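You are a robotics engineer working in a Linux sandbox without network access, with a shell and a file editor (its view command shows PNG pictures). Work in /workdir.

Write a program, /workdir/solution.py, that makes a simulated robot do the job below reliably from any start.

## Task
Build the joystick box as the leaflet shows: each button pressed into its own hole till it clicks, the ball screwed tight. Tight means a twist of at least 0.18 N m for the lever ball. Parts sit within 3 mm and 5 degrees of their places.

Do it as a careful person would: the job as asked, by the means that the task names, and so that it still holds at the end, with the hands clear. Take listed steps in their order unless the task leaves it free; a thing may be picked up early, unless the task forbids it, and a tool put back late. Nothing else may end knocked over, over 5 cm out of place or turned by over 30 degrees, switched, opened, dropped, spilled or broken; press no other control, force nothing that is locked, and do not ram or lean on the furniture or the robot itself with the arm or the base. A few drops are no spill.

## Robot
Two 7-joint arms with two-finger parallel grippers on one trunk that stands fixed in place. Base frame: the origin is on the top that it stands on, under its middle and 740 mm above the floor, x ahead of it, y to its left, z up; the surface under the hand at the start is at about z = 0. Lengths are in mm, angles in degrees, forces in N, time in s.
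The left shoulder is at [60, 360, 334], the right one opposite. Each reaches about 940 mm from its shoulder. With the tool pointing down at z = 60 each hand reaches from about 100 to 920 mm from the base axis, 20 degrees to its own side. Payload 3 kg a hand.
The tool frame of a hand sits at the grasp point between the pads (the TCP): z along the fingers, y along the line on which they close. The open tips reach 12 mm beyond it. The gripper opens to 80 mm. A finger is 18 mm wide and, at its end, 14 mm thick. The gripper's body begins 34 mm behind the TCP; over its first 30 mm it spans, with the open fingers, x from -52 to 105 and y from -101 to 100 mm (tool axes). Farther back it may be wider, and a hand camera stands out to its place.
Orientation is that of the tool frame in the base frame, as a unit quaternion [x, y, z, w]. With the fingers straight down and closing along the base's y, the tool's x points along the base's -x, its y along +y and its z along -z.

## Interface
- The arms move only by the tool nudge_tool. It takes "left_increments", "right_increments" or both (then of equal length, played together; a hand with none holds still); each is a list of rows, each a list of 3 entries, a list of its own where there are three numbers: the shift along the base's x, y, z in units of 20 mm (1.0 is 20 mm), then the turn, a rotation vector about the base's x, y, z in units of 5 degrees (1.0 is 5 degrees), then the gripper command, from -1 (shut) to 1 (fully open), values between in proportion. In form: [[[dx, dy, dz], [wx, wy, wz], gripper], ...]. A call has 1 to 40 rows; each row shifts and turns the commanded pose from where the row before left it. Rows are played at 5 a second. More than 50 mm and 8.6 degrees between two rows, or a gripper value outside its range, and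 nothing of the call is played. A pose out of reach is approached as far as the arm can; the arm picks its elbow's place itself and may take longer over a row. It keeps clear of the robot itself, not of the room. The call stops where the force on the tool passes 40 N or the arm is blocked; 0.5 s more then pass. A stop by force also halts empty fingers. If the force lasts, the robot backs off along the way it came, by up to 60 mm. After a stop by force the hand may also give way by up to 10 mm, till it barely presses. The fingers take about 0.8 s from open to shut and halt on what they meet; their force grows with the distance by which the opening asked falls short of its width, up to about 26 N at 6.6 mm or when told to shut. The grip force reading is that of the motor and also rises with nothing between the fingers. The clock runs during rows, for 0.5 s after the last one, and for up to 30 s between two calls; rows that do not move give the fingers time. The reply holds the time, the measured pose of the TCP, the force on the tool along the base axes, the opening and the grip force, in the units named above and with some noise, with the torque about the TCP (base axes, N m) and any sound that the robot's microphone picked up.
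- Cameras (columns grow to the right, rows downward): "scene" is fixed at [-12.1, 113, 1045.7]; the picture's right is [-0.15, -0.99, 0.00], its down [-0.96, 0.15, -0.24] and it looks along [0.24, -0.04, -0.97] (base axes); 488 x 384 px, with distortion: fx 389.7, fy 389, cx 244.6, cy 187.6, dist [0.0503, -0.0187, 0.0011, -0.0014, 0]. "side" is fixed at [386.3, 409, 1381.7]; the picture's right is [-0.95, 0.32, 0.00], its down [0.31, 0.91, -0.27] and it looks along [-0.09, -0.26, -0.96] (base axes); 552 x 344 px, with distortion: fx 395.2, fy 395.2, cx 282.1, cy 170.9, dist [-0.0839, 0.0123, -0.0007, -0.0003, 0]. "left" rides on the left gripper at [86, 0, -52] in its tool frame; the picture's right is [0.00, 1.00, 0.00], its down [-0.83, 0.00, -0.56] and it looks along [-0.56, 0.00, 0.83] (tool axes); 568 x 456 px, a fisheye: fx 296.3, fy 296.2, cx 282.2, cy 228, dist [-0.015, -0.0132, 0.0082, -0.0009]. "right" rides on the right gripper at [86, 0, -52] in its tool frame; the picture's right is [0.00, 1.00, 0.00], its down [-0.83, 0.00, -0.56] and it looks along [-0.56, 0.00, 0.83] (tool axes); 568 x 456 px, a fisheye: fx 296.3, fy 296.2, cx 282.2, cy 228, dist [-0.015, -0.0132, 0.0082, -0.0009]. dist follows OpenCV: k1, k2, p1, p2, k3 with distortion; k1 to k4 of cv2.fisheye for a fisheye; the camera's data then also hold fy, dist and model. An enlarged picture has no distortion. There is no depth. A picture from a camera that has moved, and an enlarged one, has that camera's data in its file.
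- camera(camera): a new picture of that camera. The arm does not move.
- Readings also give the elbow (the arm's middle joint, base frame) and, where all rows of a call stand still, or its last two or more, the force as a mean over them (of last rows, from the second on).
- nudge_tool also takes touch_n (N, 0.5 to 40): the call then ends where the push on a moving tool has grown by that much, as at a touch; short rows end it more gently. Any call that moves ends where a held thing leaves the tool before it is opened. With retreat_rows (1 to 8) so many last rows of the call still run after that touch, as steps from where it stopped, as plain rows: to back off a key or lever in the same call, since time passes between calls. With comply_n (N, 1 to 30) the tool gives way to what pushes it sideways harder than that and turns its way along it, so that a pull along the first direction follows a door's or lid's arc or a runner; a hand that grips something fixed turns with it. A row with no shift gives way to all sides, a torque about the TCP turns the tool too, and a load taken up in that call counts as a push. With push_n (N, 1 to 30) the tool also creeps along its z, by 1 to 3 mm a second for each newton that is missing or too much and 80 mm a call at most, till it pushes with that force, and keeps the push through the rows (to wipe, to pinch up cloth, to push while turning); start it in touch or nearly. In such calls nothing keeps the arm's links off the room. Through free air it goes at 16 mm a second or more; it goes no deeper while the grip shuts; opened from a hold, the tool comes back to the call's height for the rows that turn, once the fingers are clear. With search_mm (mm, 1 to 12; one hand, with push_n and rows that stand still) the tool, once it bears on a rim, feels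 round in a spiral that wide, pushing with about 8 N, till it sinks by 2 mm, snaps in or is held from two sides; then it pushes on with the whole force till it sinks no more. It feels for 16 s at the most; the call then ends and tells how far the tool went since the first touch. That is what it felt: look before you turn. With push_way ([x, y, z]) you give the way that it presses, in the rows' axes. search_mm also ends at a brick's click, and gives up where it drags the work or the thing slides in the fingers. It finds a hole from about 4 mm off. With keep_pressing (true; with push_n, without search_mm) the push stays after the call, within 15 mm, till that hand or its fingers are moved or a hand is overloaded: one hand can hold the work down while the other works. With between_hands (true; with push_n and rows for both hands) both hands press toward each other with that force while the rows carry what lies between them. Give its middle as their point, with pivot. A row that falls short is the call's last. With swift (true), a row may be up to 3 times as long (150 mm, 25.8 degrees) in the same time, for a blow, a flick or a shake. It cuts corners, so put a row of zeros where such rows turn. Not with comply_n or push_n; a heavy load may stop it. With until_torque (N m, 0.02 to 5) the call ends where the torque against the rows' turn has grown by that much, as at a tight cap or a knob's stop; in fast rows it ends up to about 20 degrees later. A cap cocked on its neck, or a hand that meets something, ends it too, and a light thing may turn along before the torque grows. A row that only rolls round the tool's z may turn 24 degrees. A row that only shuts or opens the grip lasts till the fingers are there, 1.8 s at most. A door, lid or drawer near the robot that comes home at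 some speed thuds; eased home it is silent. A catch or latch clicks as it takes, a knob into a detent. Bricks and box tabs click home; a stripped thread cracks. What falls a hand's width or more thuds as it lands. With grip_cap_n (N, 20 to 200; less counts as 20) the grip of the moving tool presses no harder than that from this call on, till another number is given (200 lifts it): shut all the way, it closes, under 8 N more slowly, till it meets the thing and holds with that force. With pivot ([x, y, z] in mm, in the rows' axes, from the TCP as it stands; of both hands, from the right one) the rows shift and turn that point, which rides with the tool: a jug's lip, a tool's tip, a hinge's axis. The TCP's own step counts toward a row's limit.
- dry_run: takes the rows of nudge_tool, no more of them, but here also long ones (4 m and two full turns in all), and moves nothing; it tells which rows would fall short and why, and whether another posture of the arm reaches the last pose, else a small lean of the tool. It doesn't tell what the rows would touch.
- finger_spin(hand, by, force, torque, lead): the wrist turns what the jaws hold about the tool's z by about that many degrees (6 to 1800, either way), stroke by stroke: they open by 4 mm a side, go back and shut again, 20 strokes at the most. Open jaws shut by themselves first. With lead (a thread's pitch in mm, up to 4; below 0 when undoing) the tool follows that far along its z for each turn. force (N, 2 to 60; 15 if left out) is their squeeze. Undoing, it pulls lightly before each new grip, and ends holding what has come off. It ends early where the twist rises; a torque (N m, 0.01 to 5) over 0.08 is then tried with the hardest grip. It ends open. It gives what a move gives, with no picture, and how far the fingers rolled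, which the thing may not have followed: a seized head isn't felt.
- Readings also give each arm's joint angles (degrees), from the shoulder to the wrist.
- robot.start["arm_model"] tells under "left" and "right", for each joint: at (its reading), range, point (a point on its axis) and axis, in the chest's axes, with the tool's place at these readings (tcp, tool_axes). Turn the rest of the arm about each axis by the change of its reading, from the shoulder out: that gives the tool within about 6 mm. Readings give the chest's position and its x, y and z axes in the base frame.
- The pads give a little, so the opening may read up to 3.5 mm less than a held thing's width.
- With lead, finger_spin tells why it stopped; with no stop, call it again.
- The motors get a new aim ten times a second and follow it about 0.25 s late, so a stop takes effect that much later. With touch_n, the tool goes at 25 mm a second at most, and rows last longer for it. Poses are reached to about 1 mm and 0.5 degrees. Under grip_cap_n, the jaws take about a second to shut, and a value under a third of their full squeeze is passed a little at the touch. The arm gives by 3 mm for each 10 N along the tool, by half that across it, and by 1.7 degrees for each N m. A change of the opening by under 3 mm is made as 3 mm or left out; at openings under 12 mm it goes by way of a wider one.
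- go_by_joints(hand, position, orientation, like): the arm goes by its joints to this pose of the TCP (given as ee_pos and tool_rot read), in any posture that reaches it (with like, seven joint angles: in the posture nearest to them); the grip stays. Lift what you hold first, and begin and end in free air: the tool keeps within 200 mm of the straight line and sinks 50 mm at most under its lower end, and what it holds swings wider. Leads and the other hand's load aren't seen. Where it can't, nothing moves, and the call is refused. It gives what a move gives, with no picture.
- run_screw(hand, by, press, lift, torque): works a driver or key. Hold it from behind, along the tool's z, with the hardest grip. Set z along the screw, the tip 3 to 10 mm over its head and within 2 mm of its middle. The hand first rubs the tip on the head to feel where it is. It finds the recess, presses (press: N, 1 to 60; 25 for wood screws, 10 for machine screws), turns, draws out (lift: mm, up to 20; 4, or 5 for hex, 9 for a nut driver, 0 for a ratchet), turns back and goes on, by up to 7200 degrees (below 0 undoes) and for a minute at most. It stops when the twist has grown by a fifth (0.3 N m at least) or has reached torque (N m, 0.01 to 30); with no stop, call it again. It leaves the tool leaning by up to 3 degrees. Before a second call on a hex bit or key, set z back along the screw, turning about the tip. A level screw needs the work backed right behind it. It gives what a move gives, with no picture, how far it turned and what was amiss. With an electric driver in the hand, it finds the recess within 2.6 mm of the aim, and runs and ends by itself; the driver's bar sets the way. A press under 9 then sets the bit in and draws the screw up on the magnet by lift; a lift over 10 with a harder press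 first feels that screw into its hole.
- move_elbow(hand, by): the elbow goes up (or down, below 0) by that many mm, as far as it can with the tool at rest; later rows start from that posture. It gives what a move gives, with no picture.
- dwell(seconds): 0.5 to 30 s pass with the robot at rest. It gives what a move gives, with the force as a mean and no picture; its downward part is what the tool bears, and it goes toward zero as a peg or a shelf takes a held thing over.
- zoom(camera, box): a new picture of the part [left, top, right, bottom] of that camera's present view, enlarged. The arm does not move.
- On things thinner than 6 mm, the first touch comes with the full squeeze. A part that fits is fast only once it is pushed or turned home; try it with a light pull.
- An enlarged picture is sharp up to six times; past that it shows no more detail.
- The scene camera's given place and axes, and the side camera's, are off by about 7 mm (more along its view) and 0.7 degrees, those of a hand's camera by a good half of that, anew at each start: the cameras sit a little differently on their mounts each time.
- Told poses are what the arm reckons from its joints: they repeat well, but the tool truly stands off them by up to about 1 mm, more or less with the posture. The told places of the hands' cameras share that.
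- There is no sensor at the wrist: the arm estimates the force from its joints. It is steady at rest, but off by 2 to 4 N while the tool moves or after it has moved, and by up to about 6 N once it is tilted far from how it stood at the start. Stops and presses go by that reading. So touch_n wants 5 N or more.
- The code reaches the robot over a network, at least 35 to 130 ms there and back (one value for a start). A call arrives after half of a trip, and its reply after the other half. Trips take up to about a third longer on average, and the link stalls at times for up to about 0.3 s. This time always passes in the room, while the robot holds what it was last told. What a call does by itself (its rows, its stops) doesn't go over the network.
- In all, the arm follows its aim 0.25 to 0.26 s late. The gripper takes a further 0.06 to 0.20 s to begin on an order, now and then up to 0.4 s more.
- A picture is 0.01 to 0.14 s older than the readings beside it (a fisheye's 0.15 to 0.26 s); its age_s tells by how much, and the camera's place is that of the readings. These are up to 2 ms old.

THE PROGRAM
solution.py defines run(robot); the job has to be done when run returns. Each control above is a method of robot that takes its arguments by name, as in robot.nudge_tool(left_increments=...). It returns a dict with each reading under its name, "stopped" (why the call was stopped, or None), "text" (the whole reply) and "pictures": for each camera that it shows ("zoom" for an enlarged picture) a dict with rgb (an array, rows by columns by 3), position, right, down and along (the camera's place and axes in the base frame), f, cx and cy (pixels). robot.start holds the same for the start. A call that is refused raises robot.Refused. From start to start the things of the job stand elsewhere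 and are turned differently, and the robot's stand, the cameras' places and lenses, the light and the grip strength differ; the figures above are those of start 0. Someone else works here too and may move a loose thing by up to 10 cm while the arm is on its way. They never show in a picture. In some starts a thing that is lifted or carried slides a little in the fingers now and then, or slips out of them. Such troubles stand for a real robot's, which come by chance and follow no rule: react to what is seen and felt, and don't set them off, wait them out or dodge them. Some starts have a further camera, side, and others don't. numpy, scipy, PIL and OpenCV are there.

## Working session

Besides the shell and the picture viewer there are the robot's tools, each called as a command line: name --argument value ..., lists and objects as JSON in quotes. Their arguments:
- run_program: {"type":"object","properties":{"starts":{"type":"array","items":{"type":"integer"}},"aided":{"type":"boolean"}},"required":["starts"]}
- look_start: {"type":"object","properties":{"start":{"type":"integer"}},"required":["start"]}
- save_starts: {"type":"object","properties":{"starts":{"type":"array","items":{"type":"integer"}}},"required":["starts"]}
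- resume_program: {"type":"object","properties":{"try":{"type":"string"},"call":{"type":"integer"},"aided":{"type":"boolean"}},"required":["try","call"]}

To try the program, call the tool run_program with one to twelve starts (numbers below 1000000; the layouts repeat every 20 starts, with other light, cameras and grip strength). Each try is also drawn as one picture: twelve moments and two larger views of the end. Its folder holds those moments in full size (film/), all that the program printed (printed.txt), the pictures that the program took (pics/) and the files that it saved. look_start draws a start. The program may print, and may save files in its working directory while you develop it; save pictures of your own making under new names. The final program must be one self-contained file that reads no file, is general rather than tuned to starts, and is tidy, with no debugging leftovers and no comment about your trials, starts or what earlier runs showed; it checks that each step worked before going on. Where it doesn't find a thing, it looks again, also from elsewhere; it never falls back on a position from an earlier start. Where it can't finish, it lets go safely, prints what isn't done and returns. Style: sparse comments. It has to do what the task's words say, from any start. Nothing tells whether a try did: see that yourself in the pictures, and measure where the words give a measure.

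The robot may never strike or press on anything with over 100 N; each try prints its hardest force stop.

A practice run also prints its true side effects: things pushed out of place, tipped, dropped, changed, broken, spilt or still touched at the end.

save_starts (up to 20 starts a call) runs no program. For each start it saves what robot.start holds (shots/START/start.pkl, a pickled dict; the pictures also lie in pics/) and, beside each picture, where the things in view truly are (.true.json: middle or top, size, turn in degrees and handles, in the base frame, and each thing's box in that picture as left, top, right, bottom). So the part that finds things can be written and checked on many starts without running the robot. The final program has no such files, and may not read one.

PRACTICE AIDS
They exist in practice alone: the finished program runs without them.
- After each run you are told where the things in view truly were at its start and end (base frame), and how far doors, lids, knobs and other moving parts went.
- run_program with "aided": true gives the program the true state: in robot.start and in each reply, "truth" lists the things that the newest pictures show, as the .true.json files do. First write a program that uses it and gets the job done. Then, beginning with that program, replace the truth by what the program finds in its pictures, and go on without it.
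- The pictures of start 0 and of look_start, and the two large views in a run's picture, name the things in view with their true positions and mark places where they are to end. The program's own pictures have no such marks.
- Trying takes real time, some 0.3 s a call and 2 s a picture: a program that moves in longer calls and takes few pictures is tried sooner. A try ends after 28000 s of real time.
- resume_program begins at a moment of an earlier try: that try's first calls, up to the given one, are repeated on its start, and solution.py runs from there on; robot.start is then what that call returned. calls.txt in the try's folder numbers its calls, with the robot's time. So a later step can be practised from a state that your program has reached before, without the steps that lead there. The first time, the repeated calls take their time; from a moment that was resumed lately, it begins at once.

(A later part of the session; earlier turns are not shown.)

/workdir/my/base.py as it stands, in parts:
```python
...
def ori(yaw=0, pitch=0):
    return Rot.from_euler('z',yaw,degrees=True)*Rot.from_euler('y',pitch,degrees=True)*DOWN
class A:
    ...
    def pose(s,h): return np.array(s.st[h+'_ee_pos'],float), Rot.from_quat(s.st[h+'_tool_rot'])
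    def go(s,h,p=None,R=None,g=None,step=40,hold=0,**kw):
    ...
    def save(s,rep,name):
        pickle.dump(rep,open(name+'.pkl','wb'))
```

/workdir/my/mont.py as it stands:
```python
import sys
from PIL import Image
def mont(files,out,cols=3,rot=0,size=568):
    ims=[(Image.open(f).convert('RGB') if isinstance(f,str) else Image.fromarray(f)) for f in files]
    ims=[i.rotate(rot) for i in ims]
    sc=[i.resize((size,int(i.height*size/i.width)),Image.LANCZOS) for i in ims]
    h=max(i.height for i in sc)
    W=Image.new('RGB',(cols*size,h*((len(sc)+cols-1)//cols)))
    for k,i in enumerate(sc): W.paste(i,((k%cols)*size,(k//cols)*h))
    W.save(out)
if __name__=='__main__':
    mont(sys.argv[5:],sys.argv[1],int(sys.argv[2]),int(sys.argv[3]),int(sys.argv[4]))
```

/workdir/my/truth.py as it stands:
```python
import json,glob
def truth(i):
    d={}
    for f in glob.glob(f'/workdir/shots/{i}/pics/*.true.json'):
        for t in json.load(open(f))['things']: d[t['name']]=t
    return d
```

View /workdir/my/m1.png

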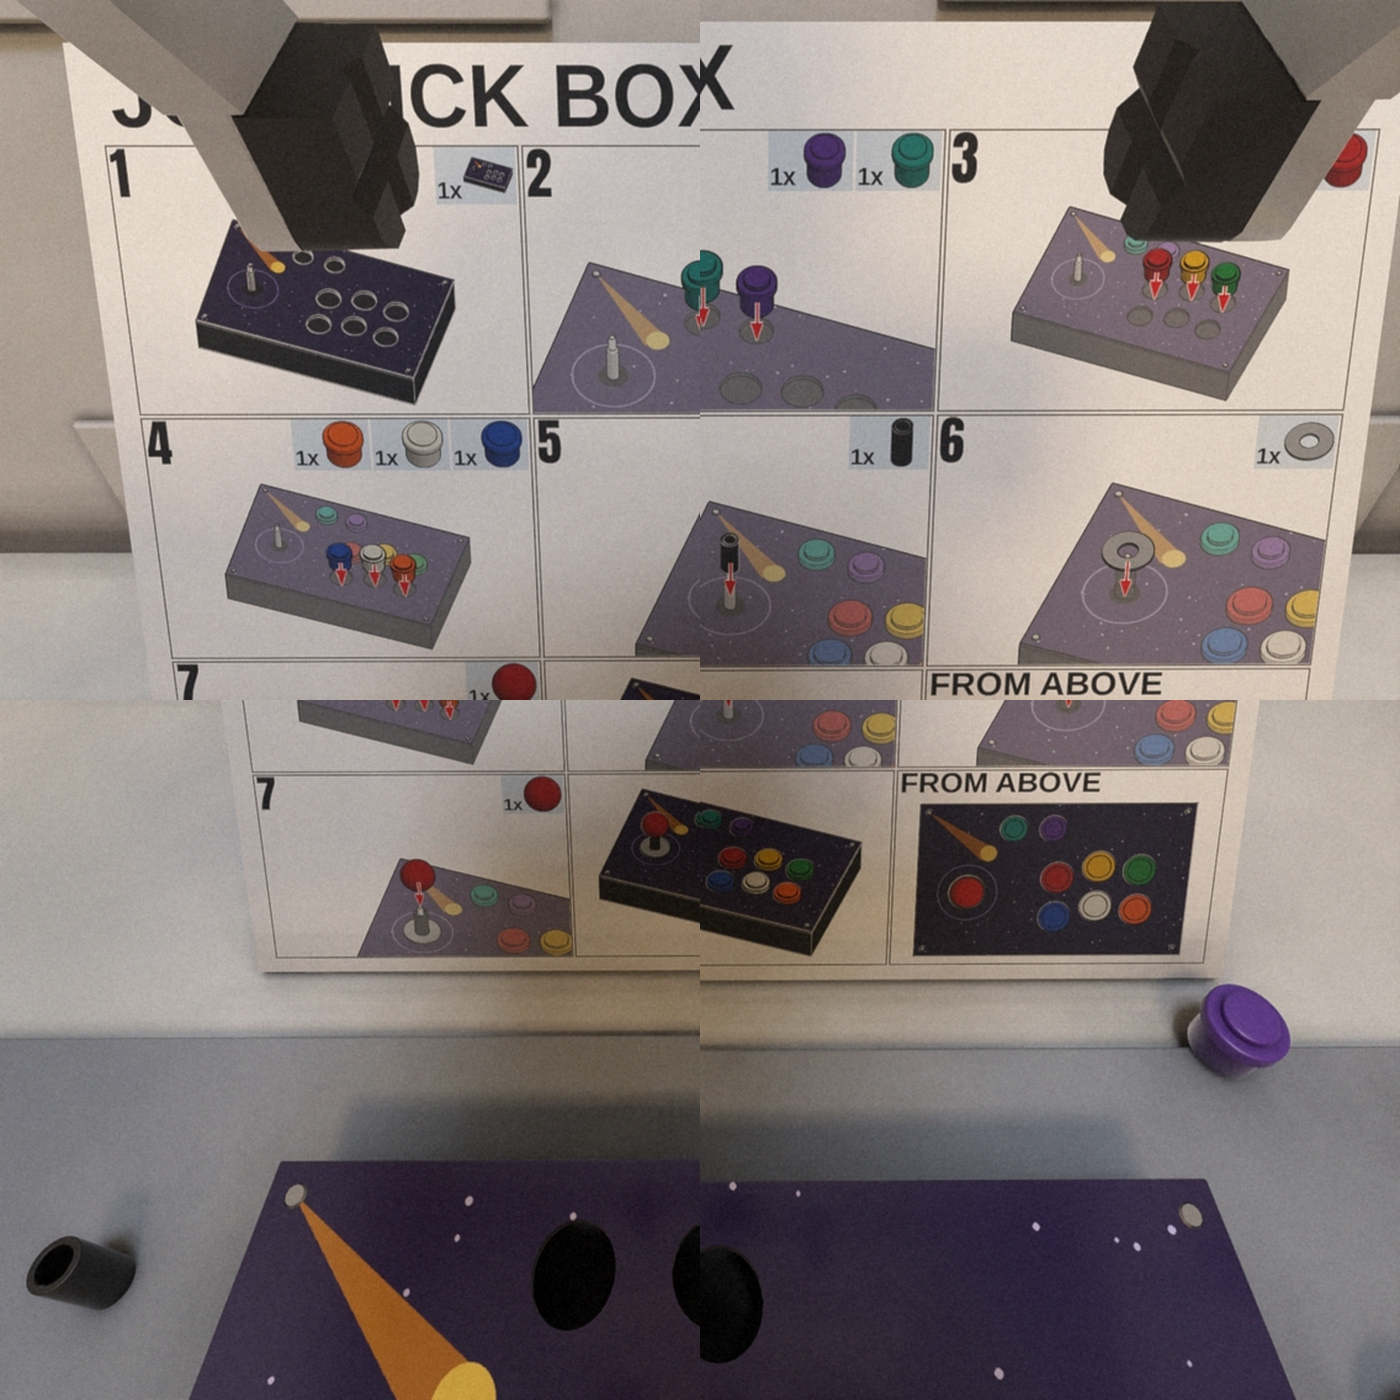

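View /workdir/my/m2.png

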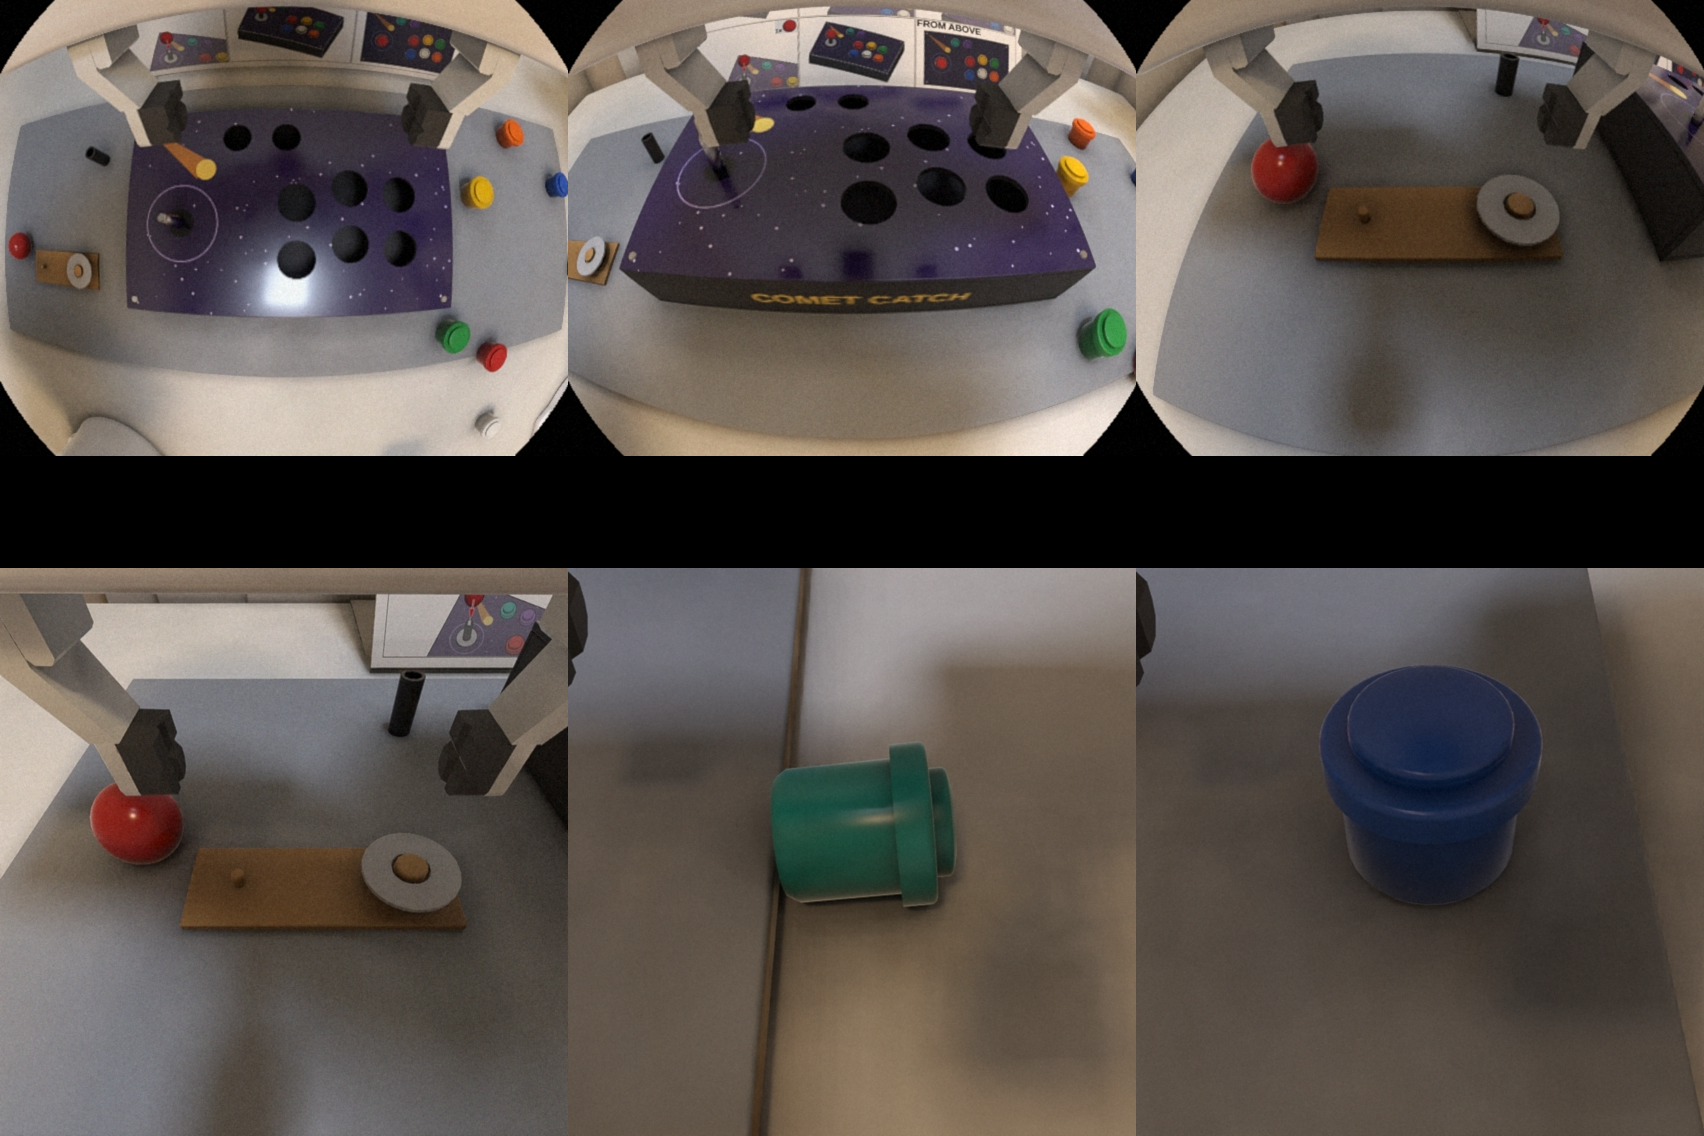

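```bash
cd /workdir
cat my/base.py > solution.py; cat >> solution.py <<'E'
def look(a,h,target,dist,yaw,pitch,name,zoom=None):
    R=ori(yaw,pitch)
    al=R.apply([-0.562,0,0.827]); c=np.array(target)-al*dist
    p=c-R.apply([86,0,-52])
    a.go(h,p,R,hold=2)
    r=a.r.camera(camera=h); r['pose']=a.pose(h); a.save(r,name)
    if zoom:
        r=a.r.zoom(camera=h,box=zoom); r['pose']=a.pose(h); a.save(r,name+'z')
def run(robot):
    a=A(robot)
    a.go('right',[400,-350,330],ori(0))
    T=[385,135,55]
    Z=[132,78,432,378]
    for k,(d,yaw,pitch) in enumerate([(300,0,34),(300,0,10),(260,45,20),(260,90,20),(300,-45,20),(260,-90,10),(220,0,0),(300,-30,0),(300,30,0)]):
        look(a,'left',T,d,yaw,pitch,f'cl{k}',Z)
    a.go('left',[400,400,330],ori(0))
    for k,(d,yaw,pitch) in enumerate([(300,0,34),(300,0,10),(260,45,20),(260,90,20),(300,-45,20),(260,-90,10),(220,0,0),(300,-30,0),(300,30,0)]):
        look(a,'right',T,d,yaw,pitch,f'cr{k}',Z)
    # shaft close-up
    look(a,'right',[385,220,80],150,0,-20,'shaft',[222,168,342,288])
    a.go('right',[400,-100,250],ori(0))
    # fingers of right seen by left
    a.go('left',[400,150,330],ori(0))
    a.go('left',[400,100,300],ori(-90,-40),hold=2)
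    r=robot.camera(camera='left'); r['pose']=a.pose('left'); r['other']=a.pose('right'); a.save(r,'f0')
    r=robot.zoom(camera='left',box=[184,100,384,300]); r['other']=a.pose('right'); a.save(r,'f0z')
    a.go('right',None,ori(90),hold=2)
    r=robot.camera(camera='left'); r['pose']=a.pose('left'); r['other']=a.pose('right'); a.save(r,'f1')
    r=robot.zoom(camera='left',box=[184,100,384,300]); r['other']=a.pose('right'); a.save(r,'f1z')
    a.go('right',None,None,g=-1,hold=5)
    r=robot.zoom(camera='left',box=[184,100,384,300]); r['other']=a.pose('right'); a.save(r,'f2z')
    r=robot.zoom(camera='right',box=[224,290,344,410]); a.save(r,'f3z')
E
```

```text
(no output)
```

run_program --starts '[0]' --aided true

```text
start 0: the program ran to its end; ended at 73 s after 70 calls; force stops 0; side effects: none; picture: runs/004_start0/film.png
truly, at the start (base frame, mm): shaft sleeve middle [448.0, 341.0, 25.0], turned 175.0 degrees; dust washer middle [325.0, 361.0, 22.0], turned 90.0 degrees; large red arcade button middle [227.0, -95.0, 24.0], turned -146.0 degrees; large yellow arcade button middle [409.0, -63.0, 24.0], turned -78.0 degrees; large green arcade button middle [262.0, -32.0, 24.0], turned 108.0 degrees; large blue arcade button middle [430.0, -226.0, 24.0], turned -93.0 degrees; large white arcade button middle [113.0, -128.0, 15.0], turned 81.0 degrees; large orange arcade button middle [487.0, -134.0, 24.0], turned -144.0 degrees; small teal arcade button middle [317.0, -281.0, 13.0], turned 169.0 degrees; small purple arcade button middle [524.0, -57.0, 24.0], turned -83.0 degrees; lever ball middle [348.0, 472.0, 26.0], turned 154.0 degrees; joystick box leaflet middle [650.0, 135.0, 133.0], turned -90.0 degrees; joystick case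 middle [385.0, 135.0, 55.0], turned -90.0 degrees; peg rest middle [325.0, 395.0, 17.0], turned -90.0 degrees; grey project board middle [375.0, 135.0, 5.0], turned -90.0 degrees
truly, at the end (base frame, mm): shaft sleeve middle [448.0, 341.0, 25.0], turned 175.0 degrees; dust washer middle [325.0, 361.0, 22.0], turned 90.0 degrees; large red arcade button middle [227.0, -95.0, 24.0], turned -146.0 degrees; large yellow arcade button middle [409.0, -63.0, 24.0], turned -78.0 degrees; large green arcade button middle [262.0, -32.0, 24.0], turned 108.0 degrees; large blue arcade button middle [430.0, -226.0, 24.0], turned -93.0 degrees; large white arcade button middle [113.0, -128.0, 15.0], turned 81.0 degrees; large orange arcade button middle [487.0, -134.0, 24.0], turned -144.0 degrees; small teal arcade button middle [317.0, -281.0, 13.0], turned 169.0 degrees; small purple arcade button middle [524.0, -57.0, 24.0], turned -83.0 degrees; lever ball middle [348.0, 472.0, 26.0], turned 154.0 degrees; joystick case middle [385.0, 135.0, 55.0], turned -90.0 degrees; grey project board middle [375.0, 135.0, 5.0], turned -90.0 degrees; joystick box leaflet middle [650.0, 135.0, 133.0], turned -90.0 degrees; peg rest middle [325.0, 395.0, 17.0], turned -90.0 degrees
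right at [ 400.7 -350.6  330.7] err [ 0.7 -0.6  0.7] 0.0 F [-0.3, -1.0, 0.7] w 80.0 t 3.1 pics []
left at [426.1 134.8 263.8] err [-0.1 -0.2  0. ] 0.2 F [0.1, 3.0, -0.4] w 80.0 t 5.1 pics []
left at [338.  135.5 262.5] err [0.3 0.5 0. ] 0.1 F [0.4, 1.4, 1.6] w 80.0 t 6.9 pics []
left at [384.2 134.1 229.1] err [-0.3 -0.4  0.3] 0.2 F [0.6, 0.3, 0.4] w 80.0 t 9.2 pics []
left at [384.7 134.  228.3] err [-0.3 -0.3 -0.5] 0.3 F [1.0, -0.4, 0.6] w 80.0 t 11.6 pics []
left at [377.6 142.3 267. ] err [ 0.1 -0.2 -0.5] 0.3 F [-0.4, 0.1, 0.4] w 80.0 t 16.1 pics []
left at [385.1 166.  227. ] err [0.1 0.1 1. ] 0.3 F [-0.6, 0.9, 0.1] w 80.0 t 18.5 pics []
left at [347.6 135.  184.9] err [ 0.2  0.  -0. ] 0.5 F [0.2, 0.7, -1.0] w 80.0 t 22.0 pics []
left at [313.5 176.2 250.8] err [ 0.  -0.1 -0.3] 0.3 F [1.2, 0.6, 1.1] w 80.0 t 24.0 pics []
left at [313.7  93.6 251. ] err [ 0.2 -0.1 -0.1] 0.3 F [0.4, 1.0, 0.4] w 80.0 t 26.7 pics []
left at [399.5 399.9 330.2] err [-0.5 -0.1  0.2] 0.7 F [-0.2, -0.7, 0.0] w 80.0 t 29.3 pics []
right at [425.7 134.  264.2] err [-0.5 -1.   0.4] 0.1 F [-1.6, -1.5, 0.5] w 80.0 t 33.7 pics []
right at [338.5 134.7 262.4] err [ 0.8 -0.3 -0.1] 0.4 F [-0.5, 0.7, 0.7] w 80.0 t 35.4 pics []
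right at [384.5 134.4 228.7] err [ 0.  -0.1 -0.1] 0.4 F [-0.9, -0.9, 1.7] w 80.0 t 37.7 pics []
right at [385.2 135.  228.2] err [ 0.2  0.7 -0.6] 0.3 F [0.9, -0.9, 0.3] w 80.0 t 40.1 pics []
right at [377.  141.8 267.9] err [-0.5 -0.7  0.4] 0.4 F [0.0, -1.5, -0.2] w 80.0 t 44.7 pics []
right at [384.3 165.8 225.2] err [-0.7 -0.1 -0.8] 0.2 F [-0.1, -0.9, 0.3] w 80.0 t 47.4 pics []
right at [347.4 134.4 184.5] err [ 0.  -0.6 -0.4] 0.3 F [-0.6, -1.7, 1.1] w 80.0 t 50.9 pics []
right at [312.9 176.  251.2] err [-0.6 -0.3  0.1] 0.1 F [0.0, 0.2, -0.5] w 80.0 t 52.9 pics []
right at [314.2  94.6 251.4] err [0.7 0.9 0.3] 0.3 F [0.1, 0.0, -0.1] w 80.0 t 55.6 pics []
right at [361.5 219.7 148.1] err [-0.5 -0.3 -0.2] 0.4 F [0.8, -0.4, 0.1] w 80.0 t 57.8 pics []
right at [400.7 -99.5 250.4] err [0.7 0.5 0.4] 0.6 F [0.7, -0.3, 0.7] w 80.0 t 60.4 pics []
left at [400.  149.1 330.3] err [ 0.  -0.9  0.3] 0.2 F [0.0, 0.7, 1.0] w 80.0 t 62.5 pics []
left at [400.2 100.6 300.5] err [0.2 0.6 0.5] 0.5 F [-0.1, 0.0, -0.1] w 80.0 t 66.1 pics []
right at [400.5 -99.8 250.1] err [-0.4 -0.2  0. ] 0.2 F [0.4, -1.6, 1.2] w 80.0 t 69.7 pics []
right at [400.5 -99.8 250. ] err [ 0.   0.  -0.1] 0.2 F [0.3, -1.6, 1.2] w 0.0 t 72.4 pics []
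```

```bash
cd /workdir && cat >> my/mont.py <<'E'
import pickle
def pic(f):
    r=pickle.load(open(f,'rb')); p=list(r['pictures'].values())[0]; p['rep']=r; return p
E
python3 -c "
import sys; sys.path.insert(0,'my')
from mont import *
import numpy as np
d='runs/004_start0/'
mont([pic(d+n+'.pkl')['rgb'] for n in ['shaftz','f0z','f1z','f2z','f3z','cl0z']],'my/m1.png',3,180,568)
for h in 'lr':
  for k in range(9):
    p=pic(d+f'c{h}{k}.pkl'); t,R=p['rep']['pose']
    print(h,k,np.round(R.inv().apply(p['position']-t),2),np.round(R.inv().apply(p['along']),4),np.round(R.inv().apply(p['right']),4))
"
```

```text
l 0 [ 85.29  -1.08 -52.42] [-5.633e-01 -5.000e-04  8.263e-01] [0.0013 1.     0.0014]
l 1 [ 85.55  -1.12 -51.65] [-0.5624  0.0009  0.8269] [ 1.e-03  1.e+00 -5.e-04]
l 2 [ 86.27  -1.48 -51.41] [-5.620e-01 -3.000e-04  8.271e-01] [0.0022 1.     0.0019]
l 3 [ 87.41  -0.96 -51.15] [-5.634e-01 -6.000e-04  8.261e-01] [-2.e-04  1.e+00  5.e-04]
l 4 [ 84.92  -0.28 -52.1 ] [-0.562   0.0013  0.8272] [ 1.4e-03  1.0e+00 -7.0e-04]
l 5 [ 85.15   1.03 -51.81] [-0.5628  0.001   0.8266] [2.3e-03 1.0e+00 4.0e-04]
l 6 [ 85.59  -1.14 -51.69] [-0.5626  0.0012  0.8267] [ 1.1e-03  1.0e+00 -7.0e-04]
l 7 [ 85.11  -0.28 -51.67] [-5.629e-01 -4.000e-04  8.265e-01] [7.e-04 1.e+00 1.e-03]
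l 8 [ 86.34  -1.43 -51.46] [-5.635e-01  2.000e-04  8.261e-01] [5.0000e-04 1.0001e+00 0.0000e+00]
r 0 [ 8.596e+01  3.000e-02 -5.269e+01] [-0.5636 -0.001   0.8261] [7.0e-04 1.0e+00 1.6e-03]
r 1 [ 8.592e+01 -2.000e-02 -5.204e+01] [-5.629e-01 -4.000e-04  8.266e-01] [0.0013 1.     0.0014]
r 2 [ 86.12  -0.43 -52.36] [-5.630e-01  6.000e-04  8.265e-01] [ 7.e-04  1.e+00 -3.e-04]
r 3 [ 86.55  -0.53 -52.39] [-5.620e-01 -1.000e-04  8.271e-01] [0.0016 1.     0.0012]
r 4 [ 86.05   0.36 -52.1 ] [-5.622e-01 -3.000e-04  8.270e-01] [8.e-04 1.e+00 9.e-04]
r 5 [ 86.34   0.5  -52.04] [-5.629e-01  2.000e-04  8.264e-01] [1.e-03 1.e+00 5.e-04]
r 6 [ 85.8    0.14 -52.43] [-5.629e-01  4.000e-04  8.266e-01] [-2.e-04  1.e+00 -7.e-04]
r 7 [ 86.2    0.32 -52.35] [-0.5621  0.0017  0.827 ] [ 0.0015  1.     -0.001 ]
r 8 [ 85.99  -0.35 -52.34] [-0.5616  0.0011  0.8273] [ 1.5e-03  1.0e+00 -3.0e-04]
```

View /workdir/my/m1.png

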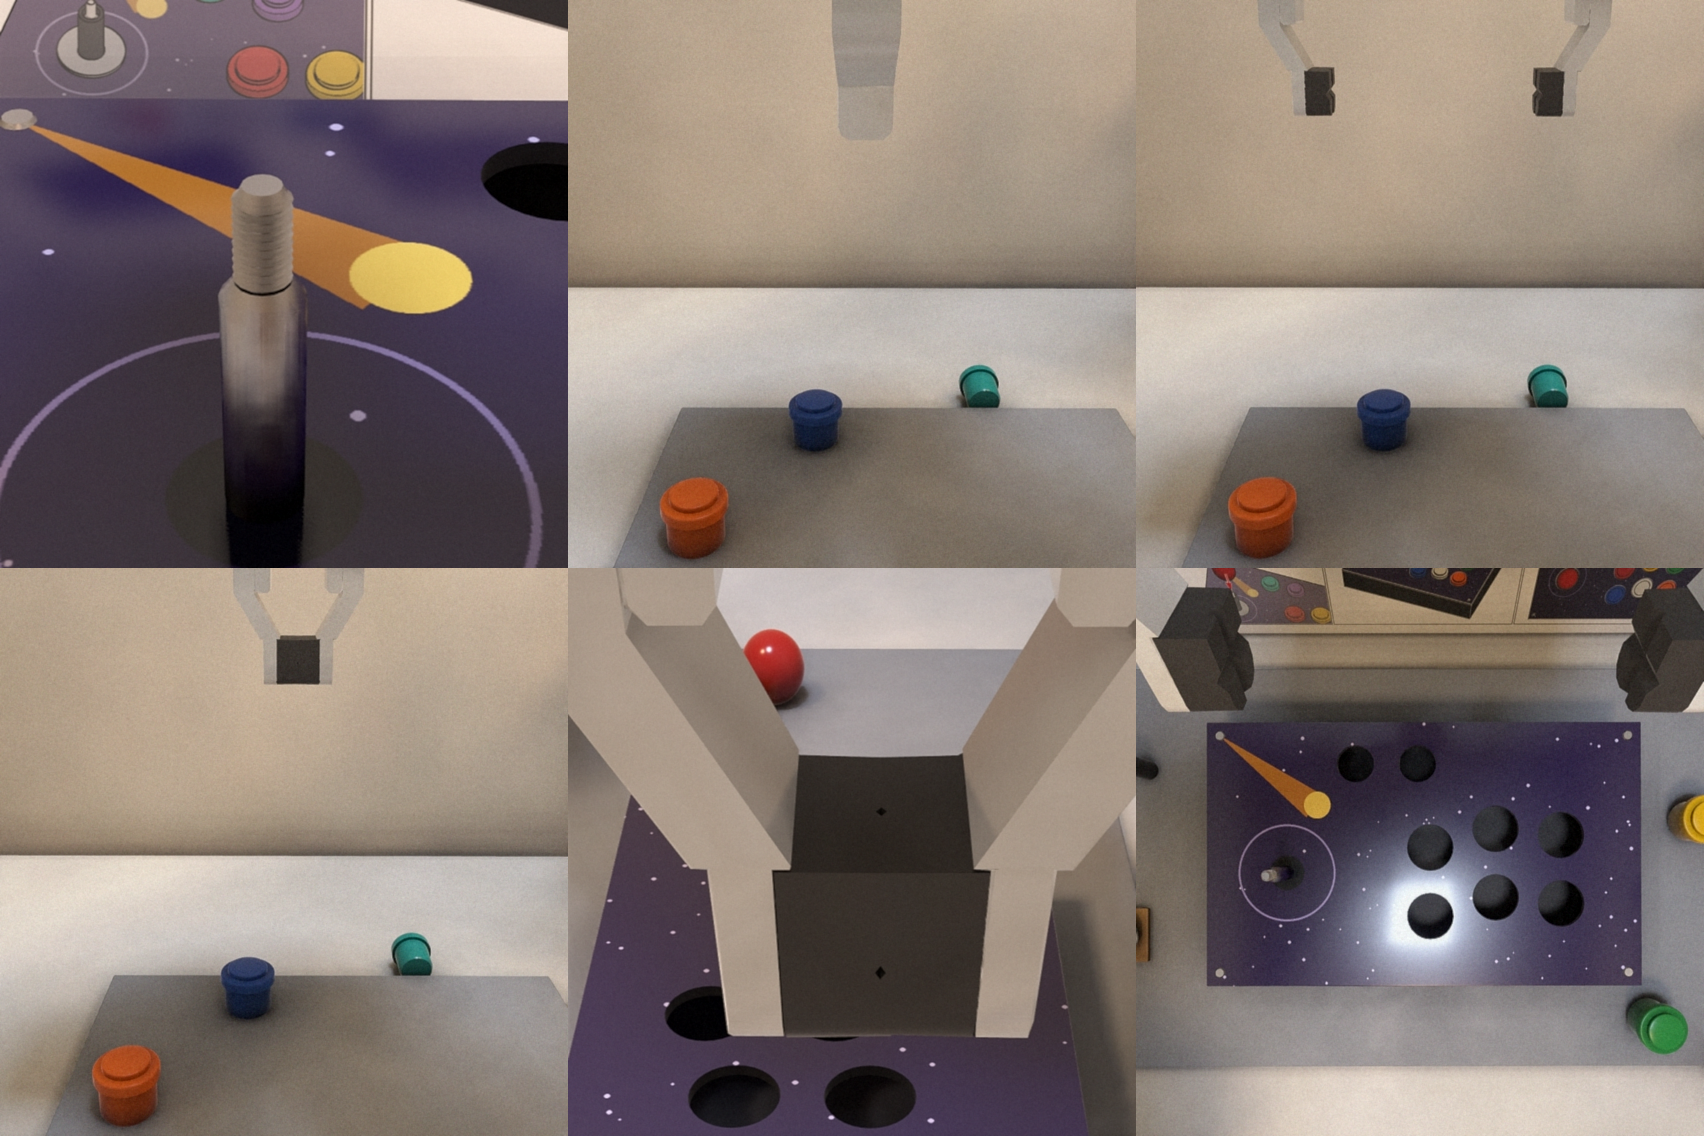

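```bash
cd /workdir && cat > my/geo.py <<'E'
import numpy as np, cv2, pickle
from scipy.spatial.transform import Rotation as Rot
from scipy.optimize import least_squares
from scipy.ndimage import map_coordinates
def camR(p): 
    M=np.array([p['right'],p['down'],p['along']]).T
    u,s,v=np.linalg.svd(M); return u@v
def proj(p,X,R=None,t=None):
    R=camR(p) if R is None else R; t=p['position'] if t is None else t
    q=(np.asarray(X)-t)@R
    if p.get('model')=='fisheye':
        r=np.hypot(q[...,0],q[...,1])+1e-9; th=np.arctan2(r,q[...,2]); k=p['dist']
        d=th*(1+k[0]*th**2+k[1]*th**4+k[2]*th**6+k[3]*th**8)
        x,y=q[...,0]*d/r,q[...,1]*d/r
    else: x,y=q[...,0]/q[...,2],q[...,1]/q[...,2]
    return np.stack([p['f']*x+p['cx'],p.get('fy',p['f'])*y+p['cy']],-1)
def rect(p,z,x0,x1,y0,y1,s,R=None,t=None):
    xs=np.arange(x1,x0,-s); ys=np.arange(y1,y0,-s)
    X,Y=np.meshgrid(xs,ys,indexing='ij')
    uv=proj(p,np.stack([X,Y,np.full_like(X,z)],-1),R,t).astype(np.float32)
    return cv2.remap(p['rgb'],uv[...,0],uv[...,1],cv2.INTER_CUBIC)
def edges(img,uv,n,rng,pol=None):
    s=np.arange(-rng,rng+.01,.25)
    P=uv[:,None]+n[:,None]*s[None,:,None]
    v=np.stack([map_coordinates(img[...,c],[P[...,1],P[...,0]],order=1,mode='nearest') for c in range(3)],-1)
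    g=np.linalg.norm(np.gradient(v,axis=1),axis=-1)*4
    from scipy.ndimage import gaussian_filter1d
    g=gaussian_filter1d(g,2,axis=1)
    k=g.argmax(1); ok=(k>0)&(k<len(s)-1)&(uv[:,0]>3)&(uv[:,1]>3)&(uv[:,0]<img.shape[1]-4)&(uv[:,1]<img.shape[0]-4)
    return uv+n*s[k][:,None], g.max(1), ok
E
cat > my/casefit.py <<'E'
import sys; sys.path.insert(0,'my')
from geo import *; from mont import pic, mont
d='runs/004_start0/'
C=np.array([385,135.])
p=pic(d+'cl0z.pkl')
def back(p,u,v,z):
    r=camR(p)@np.array([(u-p['cx'])/p['f'],(v-p['cy'])/p['f'],1]); return p['position']+r*(z-p['position'][2])/r[2]
# pixel guesses (from rotated montage)
px={'teal':(1355,763),'purple':(1417,763),'red':(1430,847),'yellow':(1495,828),'green':(1560,835),'blue':(1430,916),'white':(1495,897),'orange':(1560,903),'disc':(1317,805),'ring':(1287,873),'c0':(1207,723),'c1':(1641,985)}
for z in (50,55,60):
  print(z,{k:np.round(back(p,567-(u-1136),567-(v-568),z)[:2]-C,1).tolist() for k,(u,v) in px.items()})
E
python3 my/casefit.py
```

```text
50 {'teal': [60.7, 41.7], 'purple': [60.7, 0.0], 'red': [4.3, -8.7], 'yellow': [17.0, -52.3], 'green': [12.3, -95.9], 'blue': [-42.0, -8.6], 'white': [-29.3, -52.2], 'orange': [-33.3, -95.8], 'disc': [32.5, 67.2], 'ring': [-13.1, 87.3], 'c0': [87.7, 141.2], 'c1': [-88.2, -149.9]}
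55 {'teal': [59.7, 41.0], 'purple': [59.7, 0.0], 'red': [4.2, -8.5], 'yellow': [16.7, -51.5], 'green': [12.1, -94.3], 'blue': [-41.3, -8.5], 'white': [-28.8, -51.4], 'orange': [-32.8, -94.2], 'disc': [32.0, 66.1], 'ring': [-12.9, 85.8], 'c0': [86.3, 138.9], 'c1': [-86.8, -147.4]}
60 {'teal': [58.7, 40.3], 'purple': [58.7, -0.0], 'red': [4.1, -8.4], 'yellow': [16.4, -50.6], 'green': [11.9, -92.8], 'blue': [-40.6, -8.4], 'white': [-28.3, -50.5], 'orange': [-32.2, -92.7], 'disc': [31.4, 65.0], 'ring': [-12.7, 84.4], 'c0': [84.8, 136.6], 'c1': [-85.3, -145.0]}
```

```bash
cd /workdir && cat > my/casefit.py <<'E'
import sys; sys.path.insert(0,'my')
from geo import *; from mont import pic, mont
d='runs/004_start0/'
names=['teal','purple','red','yellow','green','blue','white','orange','disc','ring']
G=np.array([[59,45,12],[59,4,12],[4.4,-4,15],[16.6,-46.5,15],[12,-89,15],[-40.6,-4,15],[-28.3,-46.5,15],[-32.2,-89,15],[31.6,69.5,9],[-12.7,89,31.]])
mode=sys.argv[1]
views=[(h,pic(d+f'c{h}{k}z.pkl')) for h in 'lr' for k in range(9)]
Rm=np.array([[0,1,0],[-.8267,0,-.5626],[-.5626,0,.8267]]).T
def cam(h,p,x):
    o=x[:6] if h=='l' else x[6:12]
    R0=camR(p)
    t0=p['position'] if mode=='cam' else p['rep']['pose'][0]+R0@Rm.T@np.array([86,0,-52.])
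    return R0@Rot.from_rotvec(o[3:]/100).as_matrix(), t0+R0@o[:3]
def case(h,x):
    o=x[12:16] if h=='l' else x[16:20]
    return Rot.from_euler('z',o[3]/100).as_matrix(), o[:3]+[385,135,59]
ang=np.linspace(0,2*np.pi,40,endpoint=False)
def model(g):
    P=[];T=[]
    for cx,cy,r in g.reshape(-1,3):
        P.append(np.c_[cx+r*np.cos(ang),cy+r*np.sin(ang),0*ang]);T.append(np.c_[-np.sin(ang),np.cos(ang),0*ang])
    P=P[:9];T=T[:9]
    s=np.linspace(-.95,.95,40)
    for sg in (1,-1):
        P.append(np.c_[sg*85+0*s,140*s,0*s]);T.append(np.tile([0,1,0],(40,1)))
        P.append(np.c_[85*s,sg*140+0*s,0*s]);T.append(np.tile([1,0,0],(40,1)))
    return np.vstack(P),np.vstack(T)
x=np.r_[np.zeros(20),G.ravel()]; x[0]=-4
for rng in (12,12,8,6,4,3,2,2):
    obs=[]
    P,T=model(x[20:])
    for h,p in views:
        R,t=cam(h,p,x); Rc,tc=case(h,x)
        uv=proj(p,P@Rc.T+tc,R,t); tg=proj(p,(P+T*.1)@Rc.T+tc,R,t)-uv
        n=np.c_[tg[:,1],-tg[:,0]]; n/=np.linalg.norm(n,axis=1)[:,None]
        e,g,ok=edges(np.sqrt(p['rgb'].astype(float)),uv,n,rng)
        obs.append((e,n,ok&(g>.25)))
    def res(x,sep=False):
        P,T=model(x[20:]); out=[]
        for (h,p),(e,n,ok) in zip(views,obs):
            R,t=cam(h,p,x); Rc,tc=case(h,x)
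            out.append((((proj(p,P@Rc.T+tc,R,t)-e)*n).sum(1))[ok])
        if sep: return out
        return np.r_[np.concatenate(out),(x[20:]-G.ravel())*.01]
    x=least_squares(res,x,loss='cauchy',f_scale=rng/4).x
print('cams',np.round(x[:12],2)); print('case',np.round(x[12:20],2))
for n,g in zip(names,x[20:].reshape(-1,3)): print(n,np.round(g,2))
print([round(float(np.median(np.abs(r))),2) for r in res(x,True)])
pickle.dump(x,open('my/casefit.pkl','wb'))
E
python3 my/casefit.py cam; python3 my/casefit.py ee
```

```text
cams [ 3.83  1.34  3.76 -0.02 -0.23 -0.04  0.94 -1.61 -2.84 -1.35  0.5  -0.76]
case [ 1.35 -1.   -0.78  0.11  0.22  0.39  0.25  0.43]
teal [58.36 44.24 11.63]
purple [58.35  4.04 11.61]
red [ 4.13 -3.97 14.74]
yellow [ 16.13 -46.15  14.69]
green [ 12.15 -88.25  14.69]
blue [-40.04  -3.94  14.73]
white [-28.   -46.1   14.72]
orange [-31.99 -88.21  14.7 ]
disc [31.7  68.88  8.71]
ring [-12.7  89.   31. ]
[0.25, 0.26, 0.26, 0.27, 0.26, 0.24, 0.25, 0.25, 0.25, 0.27, 0.25, 0.25, 0.25, 0.25, 0.24, 0.26, 0.26, 0.24]
cams [ 4.01  1.14  3.15 -0.   -0.23  0.09  1.09 -1.27 -3.53 -1.17  0.46 -0.5 ]
case [ 0.28  0.23  0.02 -0.03 -0.36  0.42  0.43  0.17]
teal [58.41 44.21 11.63]
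purple [58.42  3.99 11.62]
red [ 4.16 -4.01 14.74]
yellow [ 16.18 -46.19  14.7 ]
green [ 12.21 -88.28  14.69]
blue [-40.    -4.    14.71]
white [-27.97 -46.14  14.71]
orange [-31.95 -88.26  14.7 ]
disc [31.74 68.86  8.71]
ring [-12.7  89.   31. ]
[0.26, 0.24, 0.24, 0.25, 0.25, 0.24, 0.24, 0.25, 0.25, 0.25, 0.24, 0.25, 0.25, 0.24, 0.24, 0.24, 0.25, 0.25]
```

```bash
cd /workdir && cat > my/meas.py <<'E'
import sys; sys.path.insert(0,'my')
from geo import *; from mont import pic, mont
x=pickle.load(open('my/casefit.pkl','rb'))
Rm=np.array([[0,1,0],[-.8267,0,-.5626],[-.5626,0,.8267]]).T
def cam(h,p):
    o=x[:6] if h=='l' else x[6:12]
    R0=camR(p)
    t0=p['position']+(np.array([-1.07,1.23,.8]) if h=='l' else np.array([-.58,0,.18]))
    return R0@Rot.from_rotvec(o[3:]/100).as_matrix(), t0+R0@o[:3]
def draw(p,h,c,axis,prof,S=2):
    R,t=cam(h,p); im=cv2.resize(p['rgb'],None,fx=S,fy=S,interpolation=cv2.INTER_CUBIC)
    im=np.clip(im*1.6,0,255).astype(np.uint8)
    axis=np.array(axis,float); axis/=np.linalg.norm(axis)
    u=np.cross(axis,[.3,.5,.1]); u/=np.linalg.norm(u); v=np.cross(axis,u)
    a=np.linspace(0,2*np.pi,60)
    for z,r in prof:
        uv=proj(p,np.array(c)+axis*z+r*(np.cos(a)[:,None]*u+np.sin(a)[:,None]*v),R,t)
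        for q in uv: cv2.circle(im,(int(round((q[0]+.5)*S-.5)),int(round((q[1]+.5)*S-.5))),1,(255,255,0),-1)
    return im
if __name__=='__main__':
  d='runs/003_start0/'
  a=draw(pic(d+'r4z.pkl'),'r',[430,-226,9],[0,0,1],[(0,14.6),(21,17),(27,17),(27,12.5),(30,12.5)])
  ax=np.array([np.sin(np.radians(83))*np.cos(np.radians(-86)),np.sin(np.radians(83))*np.sin(np.radians(-86)),np.cos(np.radians(83))])
  b=draw(pic(d+'r3z.pkl'),'r',np.array([317,-281,13.4])-15*ax,ax,[(0,11.6),(21,14),(27,14),(27,9.5),(30,9.5)])
  c=draw(pic('runs/004_start0/shaftz.pkl'),'r',[385-12,135+88,59],[0,0,1],[(0,4.5),(0,10),(0,31),(30,4.5),(41,3)])
  e=draw(pic(d+'l3z.pkl'),'l',[325,361,21],[0,0,1],[(0,19),(2,19),(2,7.5),(4,6)])
  mont([a[150:850,250:950],b[200:900,250:950],c,e[400:900,600:1100]],'my/m1.png',2,180,750)
E
python3 my/meas.py
```

```text
(no output)
```

View /workdir/my/m1.png

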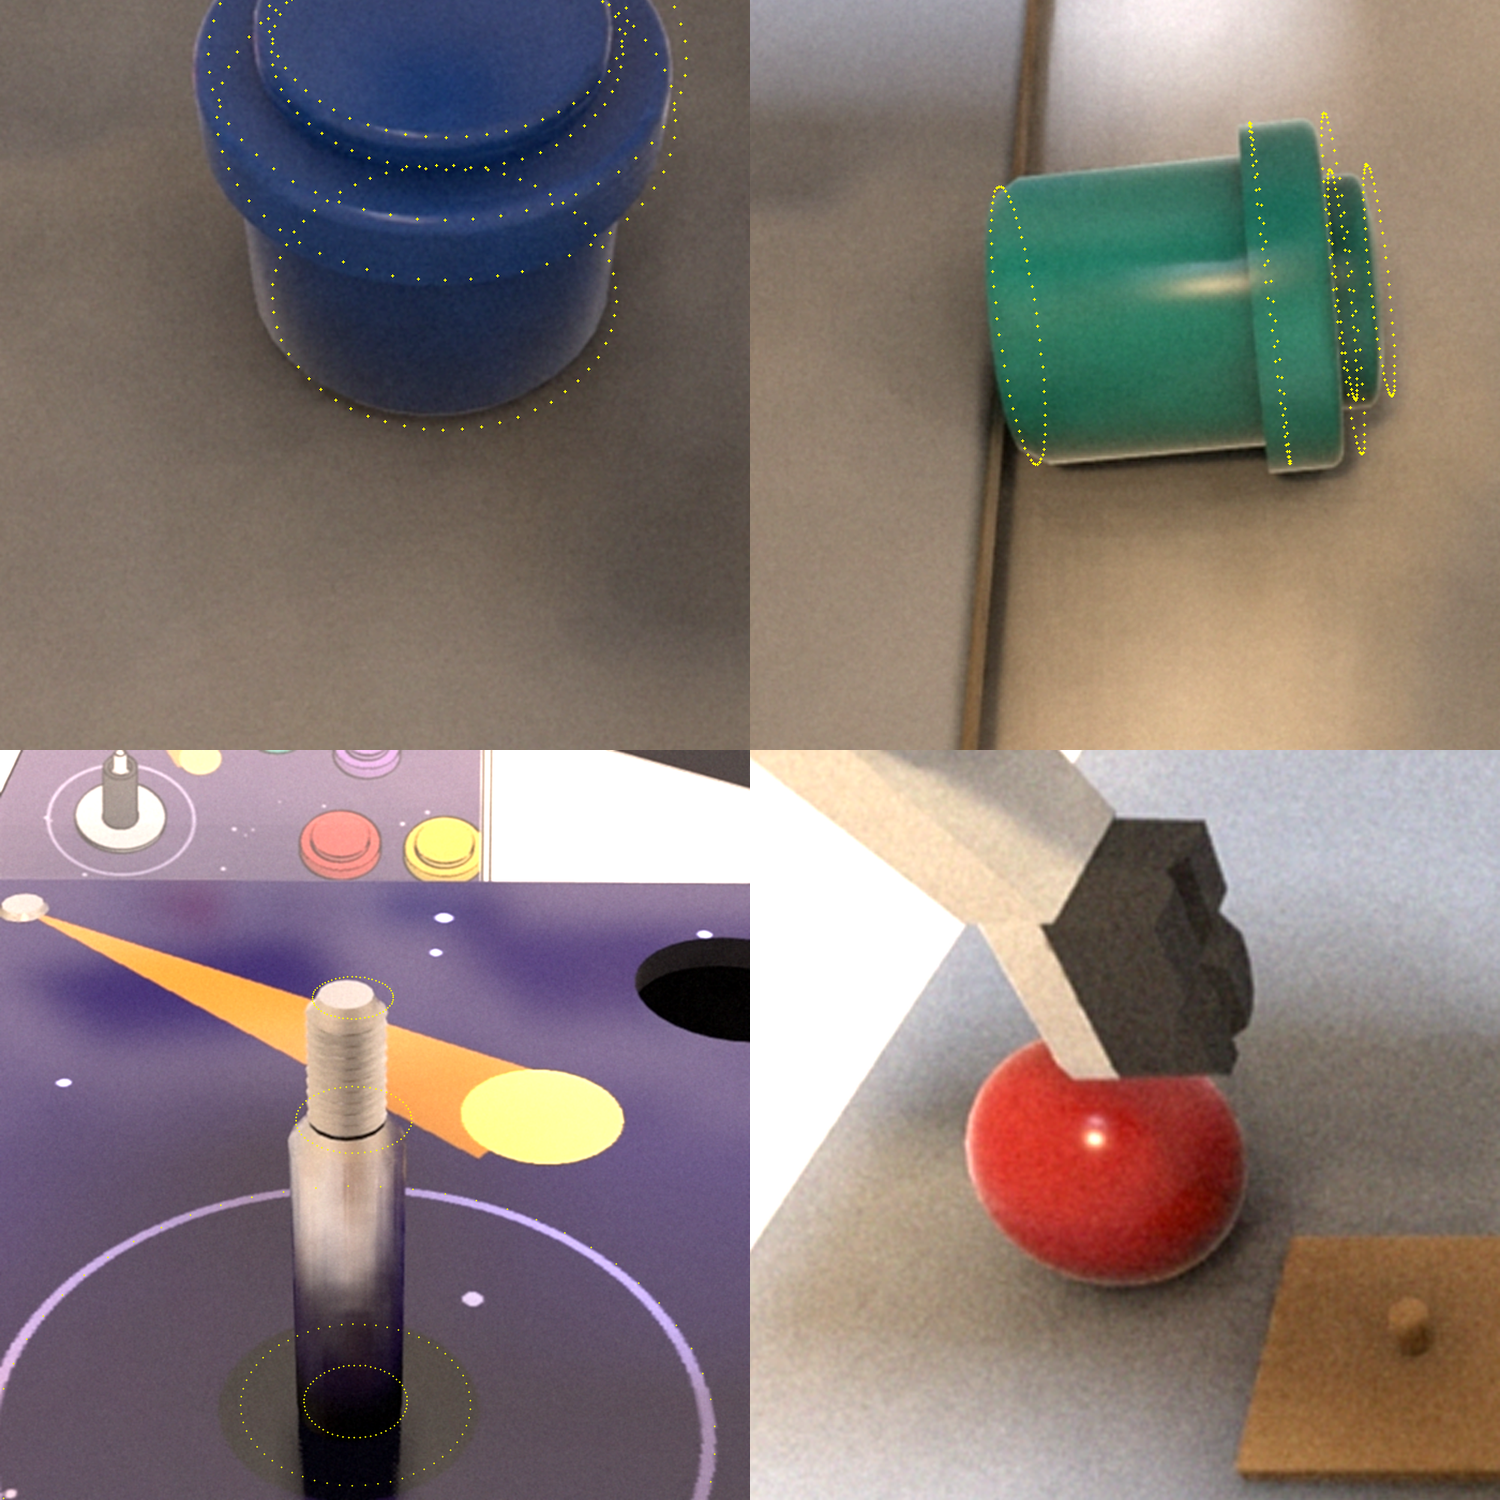

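```bash
cd /workdir
cat my/base.py > solution.py; cat >> solution.py <<'E'
H={'teal':(58,44),'purple':(58,4),'red':(4,-4),'yellow':(16,-46),'green':(12,-88),'blue':(-40,-4),'white':(-28,-46),'orange':(-32,-88)}
def T(st,n):
    for t in st['truth']:
        if n in t['name'] : return t
def tr(a,n):
    t=T(a.r.camera(camera='scene'),n); print('   TRUE',n,t and (t['centre'],t['tilt'],t['foot_top_z']))
def txt(r,h):
    print('   ',[l for l in r['text'].split('\n') if not l.startswith(('left_' if h=='right' else 'right_','chest',h+'_joint',h+'_elbow',h+'_ee',h+'_tool',h+' joints','clock'))])
def gw(w): return w/40-1
def shot(a,h,name,box=[214,250,354,390]):
    r=a.r.zoom(camera=h,box=box); r['pose']=a.pose(h); a.save(r,name)
def run(robot):
    a=A(robot); s0=robot.start
    C=np.array(T(s0,'case')['centre'][:2])
    a.go('left',[400,400,300],ori(0))
    h='right'
    for n,dz,off in (('purple',0,(0,0)),('yellow',0,(1.5,0)),('blue',-6,(0,3))):
        b=np.array(T(s0,n)['centre'])
        a.go(h,[b[0]-20,b[1],200],ori(0),g=gw(50))
        a.go(h,[b[0],b[1],80],ori(0))
        a.go(h,[b[0],b[1],b[2]+15+dz],ori(0),hold=2,step=20)
        txt(a.go(h,None,None,g=-1,hold=6),h)
        a.go(h,[b[0],b[1],120],ori(0))
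        shot(a,h,n+'held'); tr(a,n)
        p=C+H[n]+np.array(off)
        a.go(h,[*p,120],ori(0))
        a.go(h,[*p,59+30+dz+4],ori(0),hold=2)
        shot(a,h,n+'over'); tr(a,n)
        txt(a.go(h,[*p,59+30+dz-(8 if dz==0 else 6)],ori(0),step=3,touch_n=8),h)
        tr(a,n)
        shot(a,h,n+'in')
        if a.st['stopped']:
            r=a.st=robot.nudge_tool(right_increments=[[[0,0,0],[0,0,0],-1]]*3,push_n=10,search_mm=5); txt(r,h); print(a.pose(h)[0]); tr(a,n)
        txt(a.go(h,None,None,g=gw(44),hold=4),h)
        tr(a,n)
        a.go(h,[*p,59+30+12+8],ori(0))
        a.go(h,None,None,g=-1,hold=5)
        shot(a,h,n+'rel')
        for k in range(3):
            txt(a.go(h,[*p,59+9+8],ori(0),step=3,touch_n=10+k*10,hold=2),h)
            tr(a,n)
        a.go(h,[*p,150],ori(0))
        shot(a,h,n+'done',[184,150,384,350])
E
```

```text
(no output)
```

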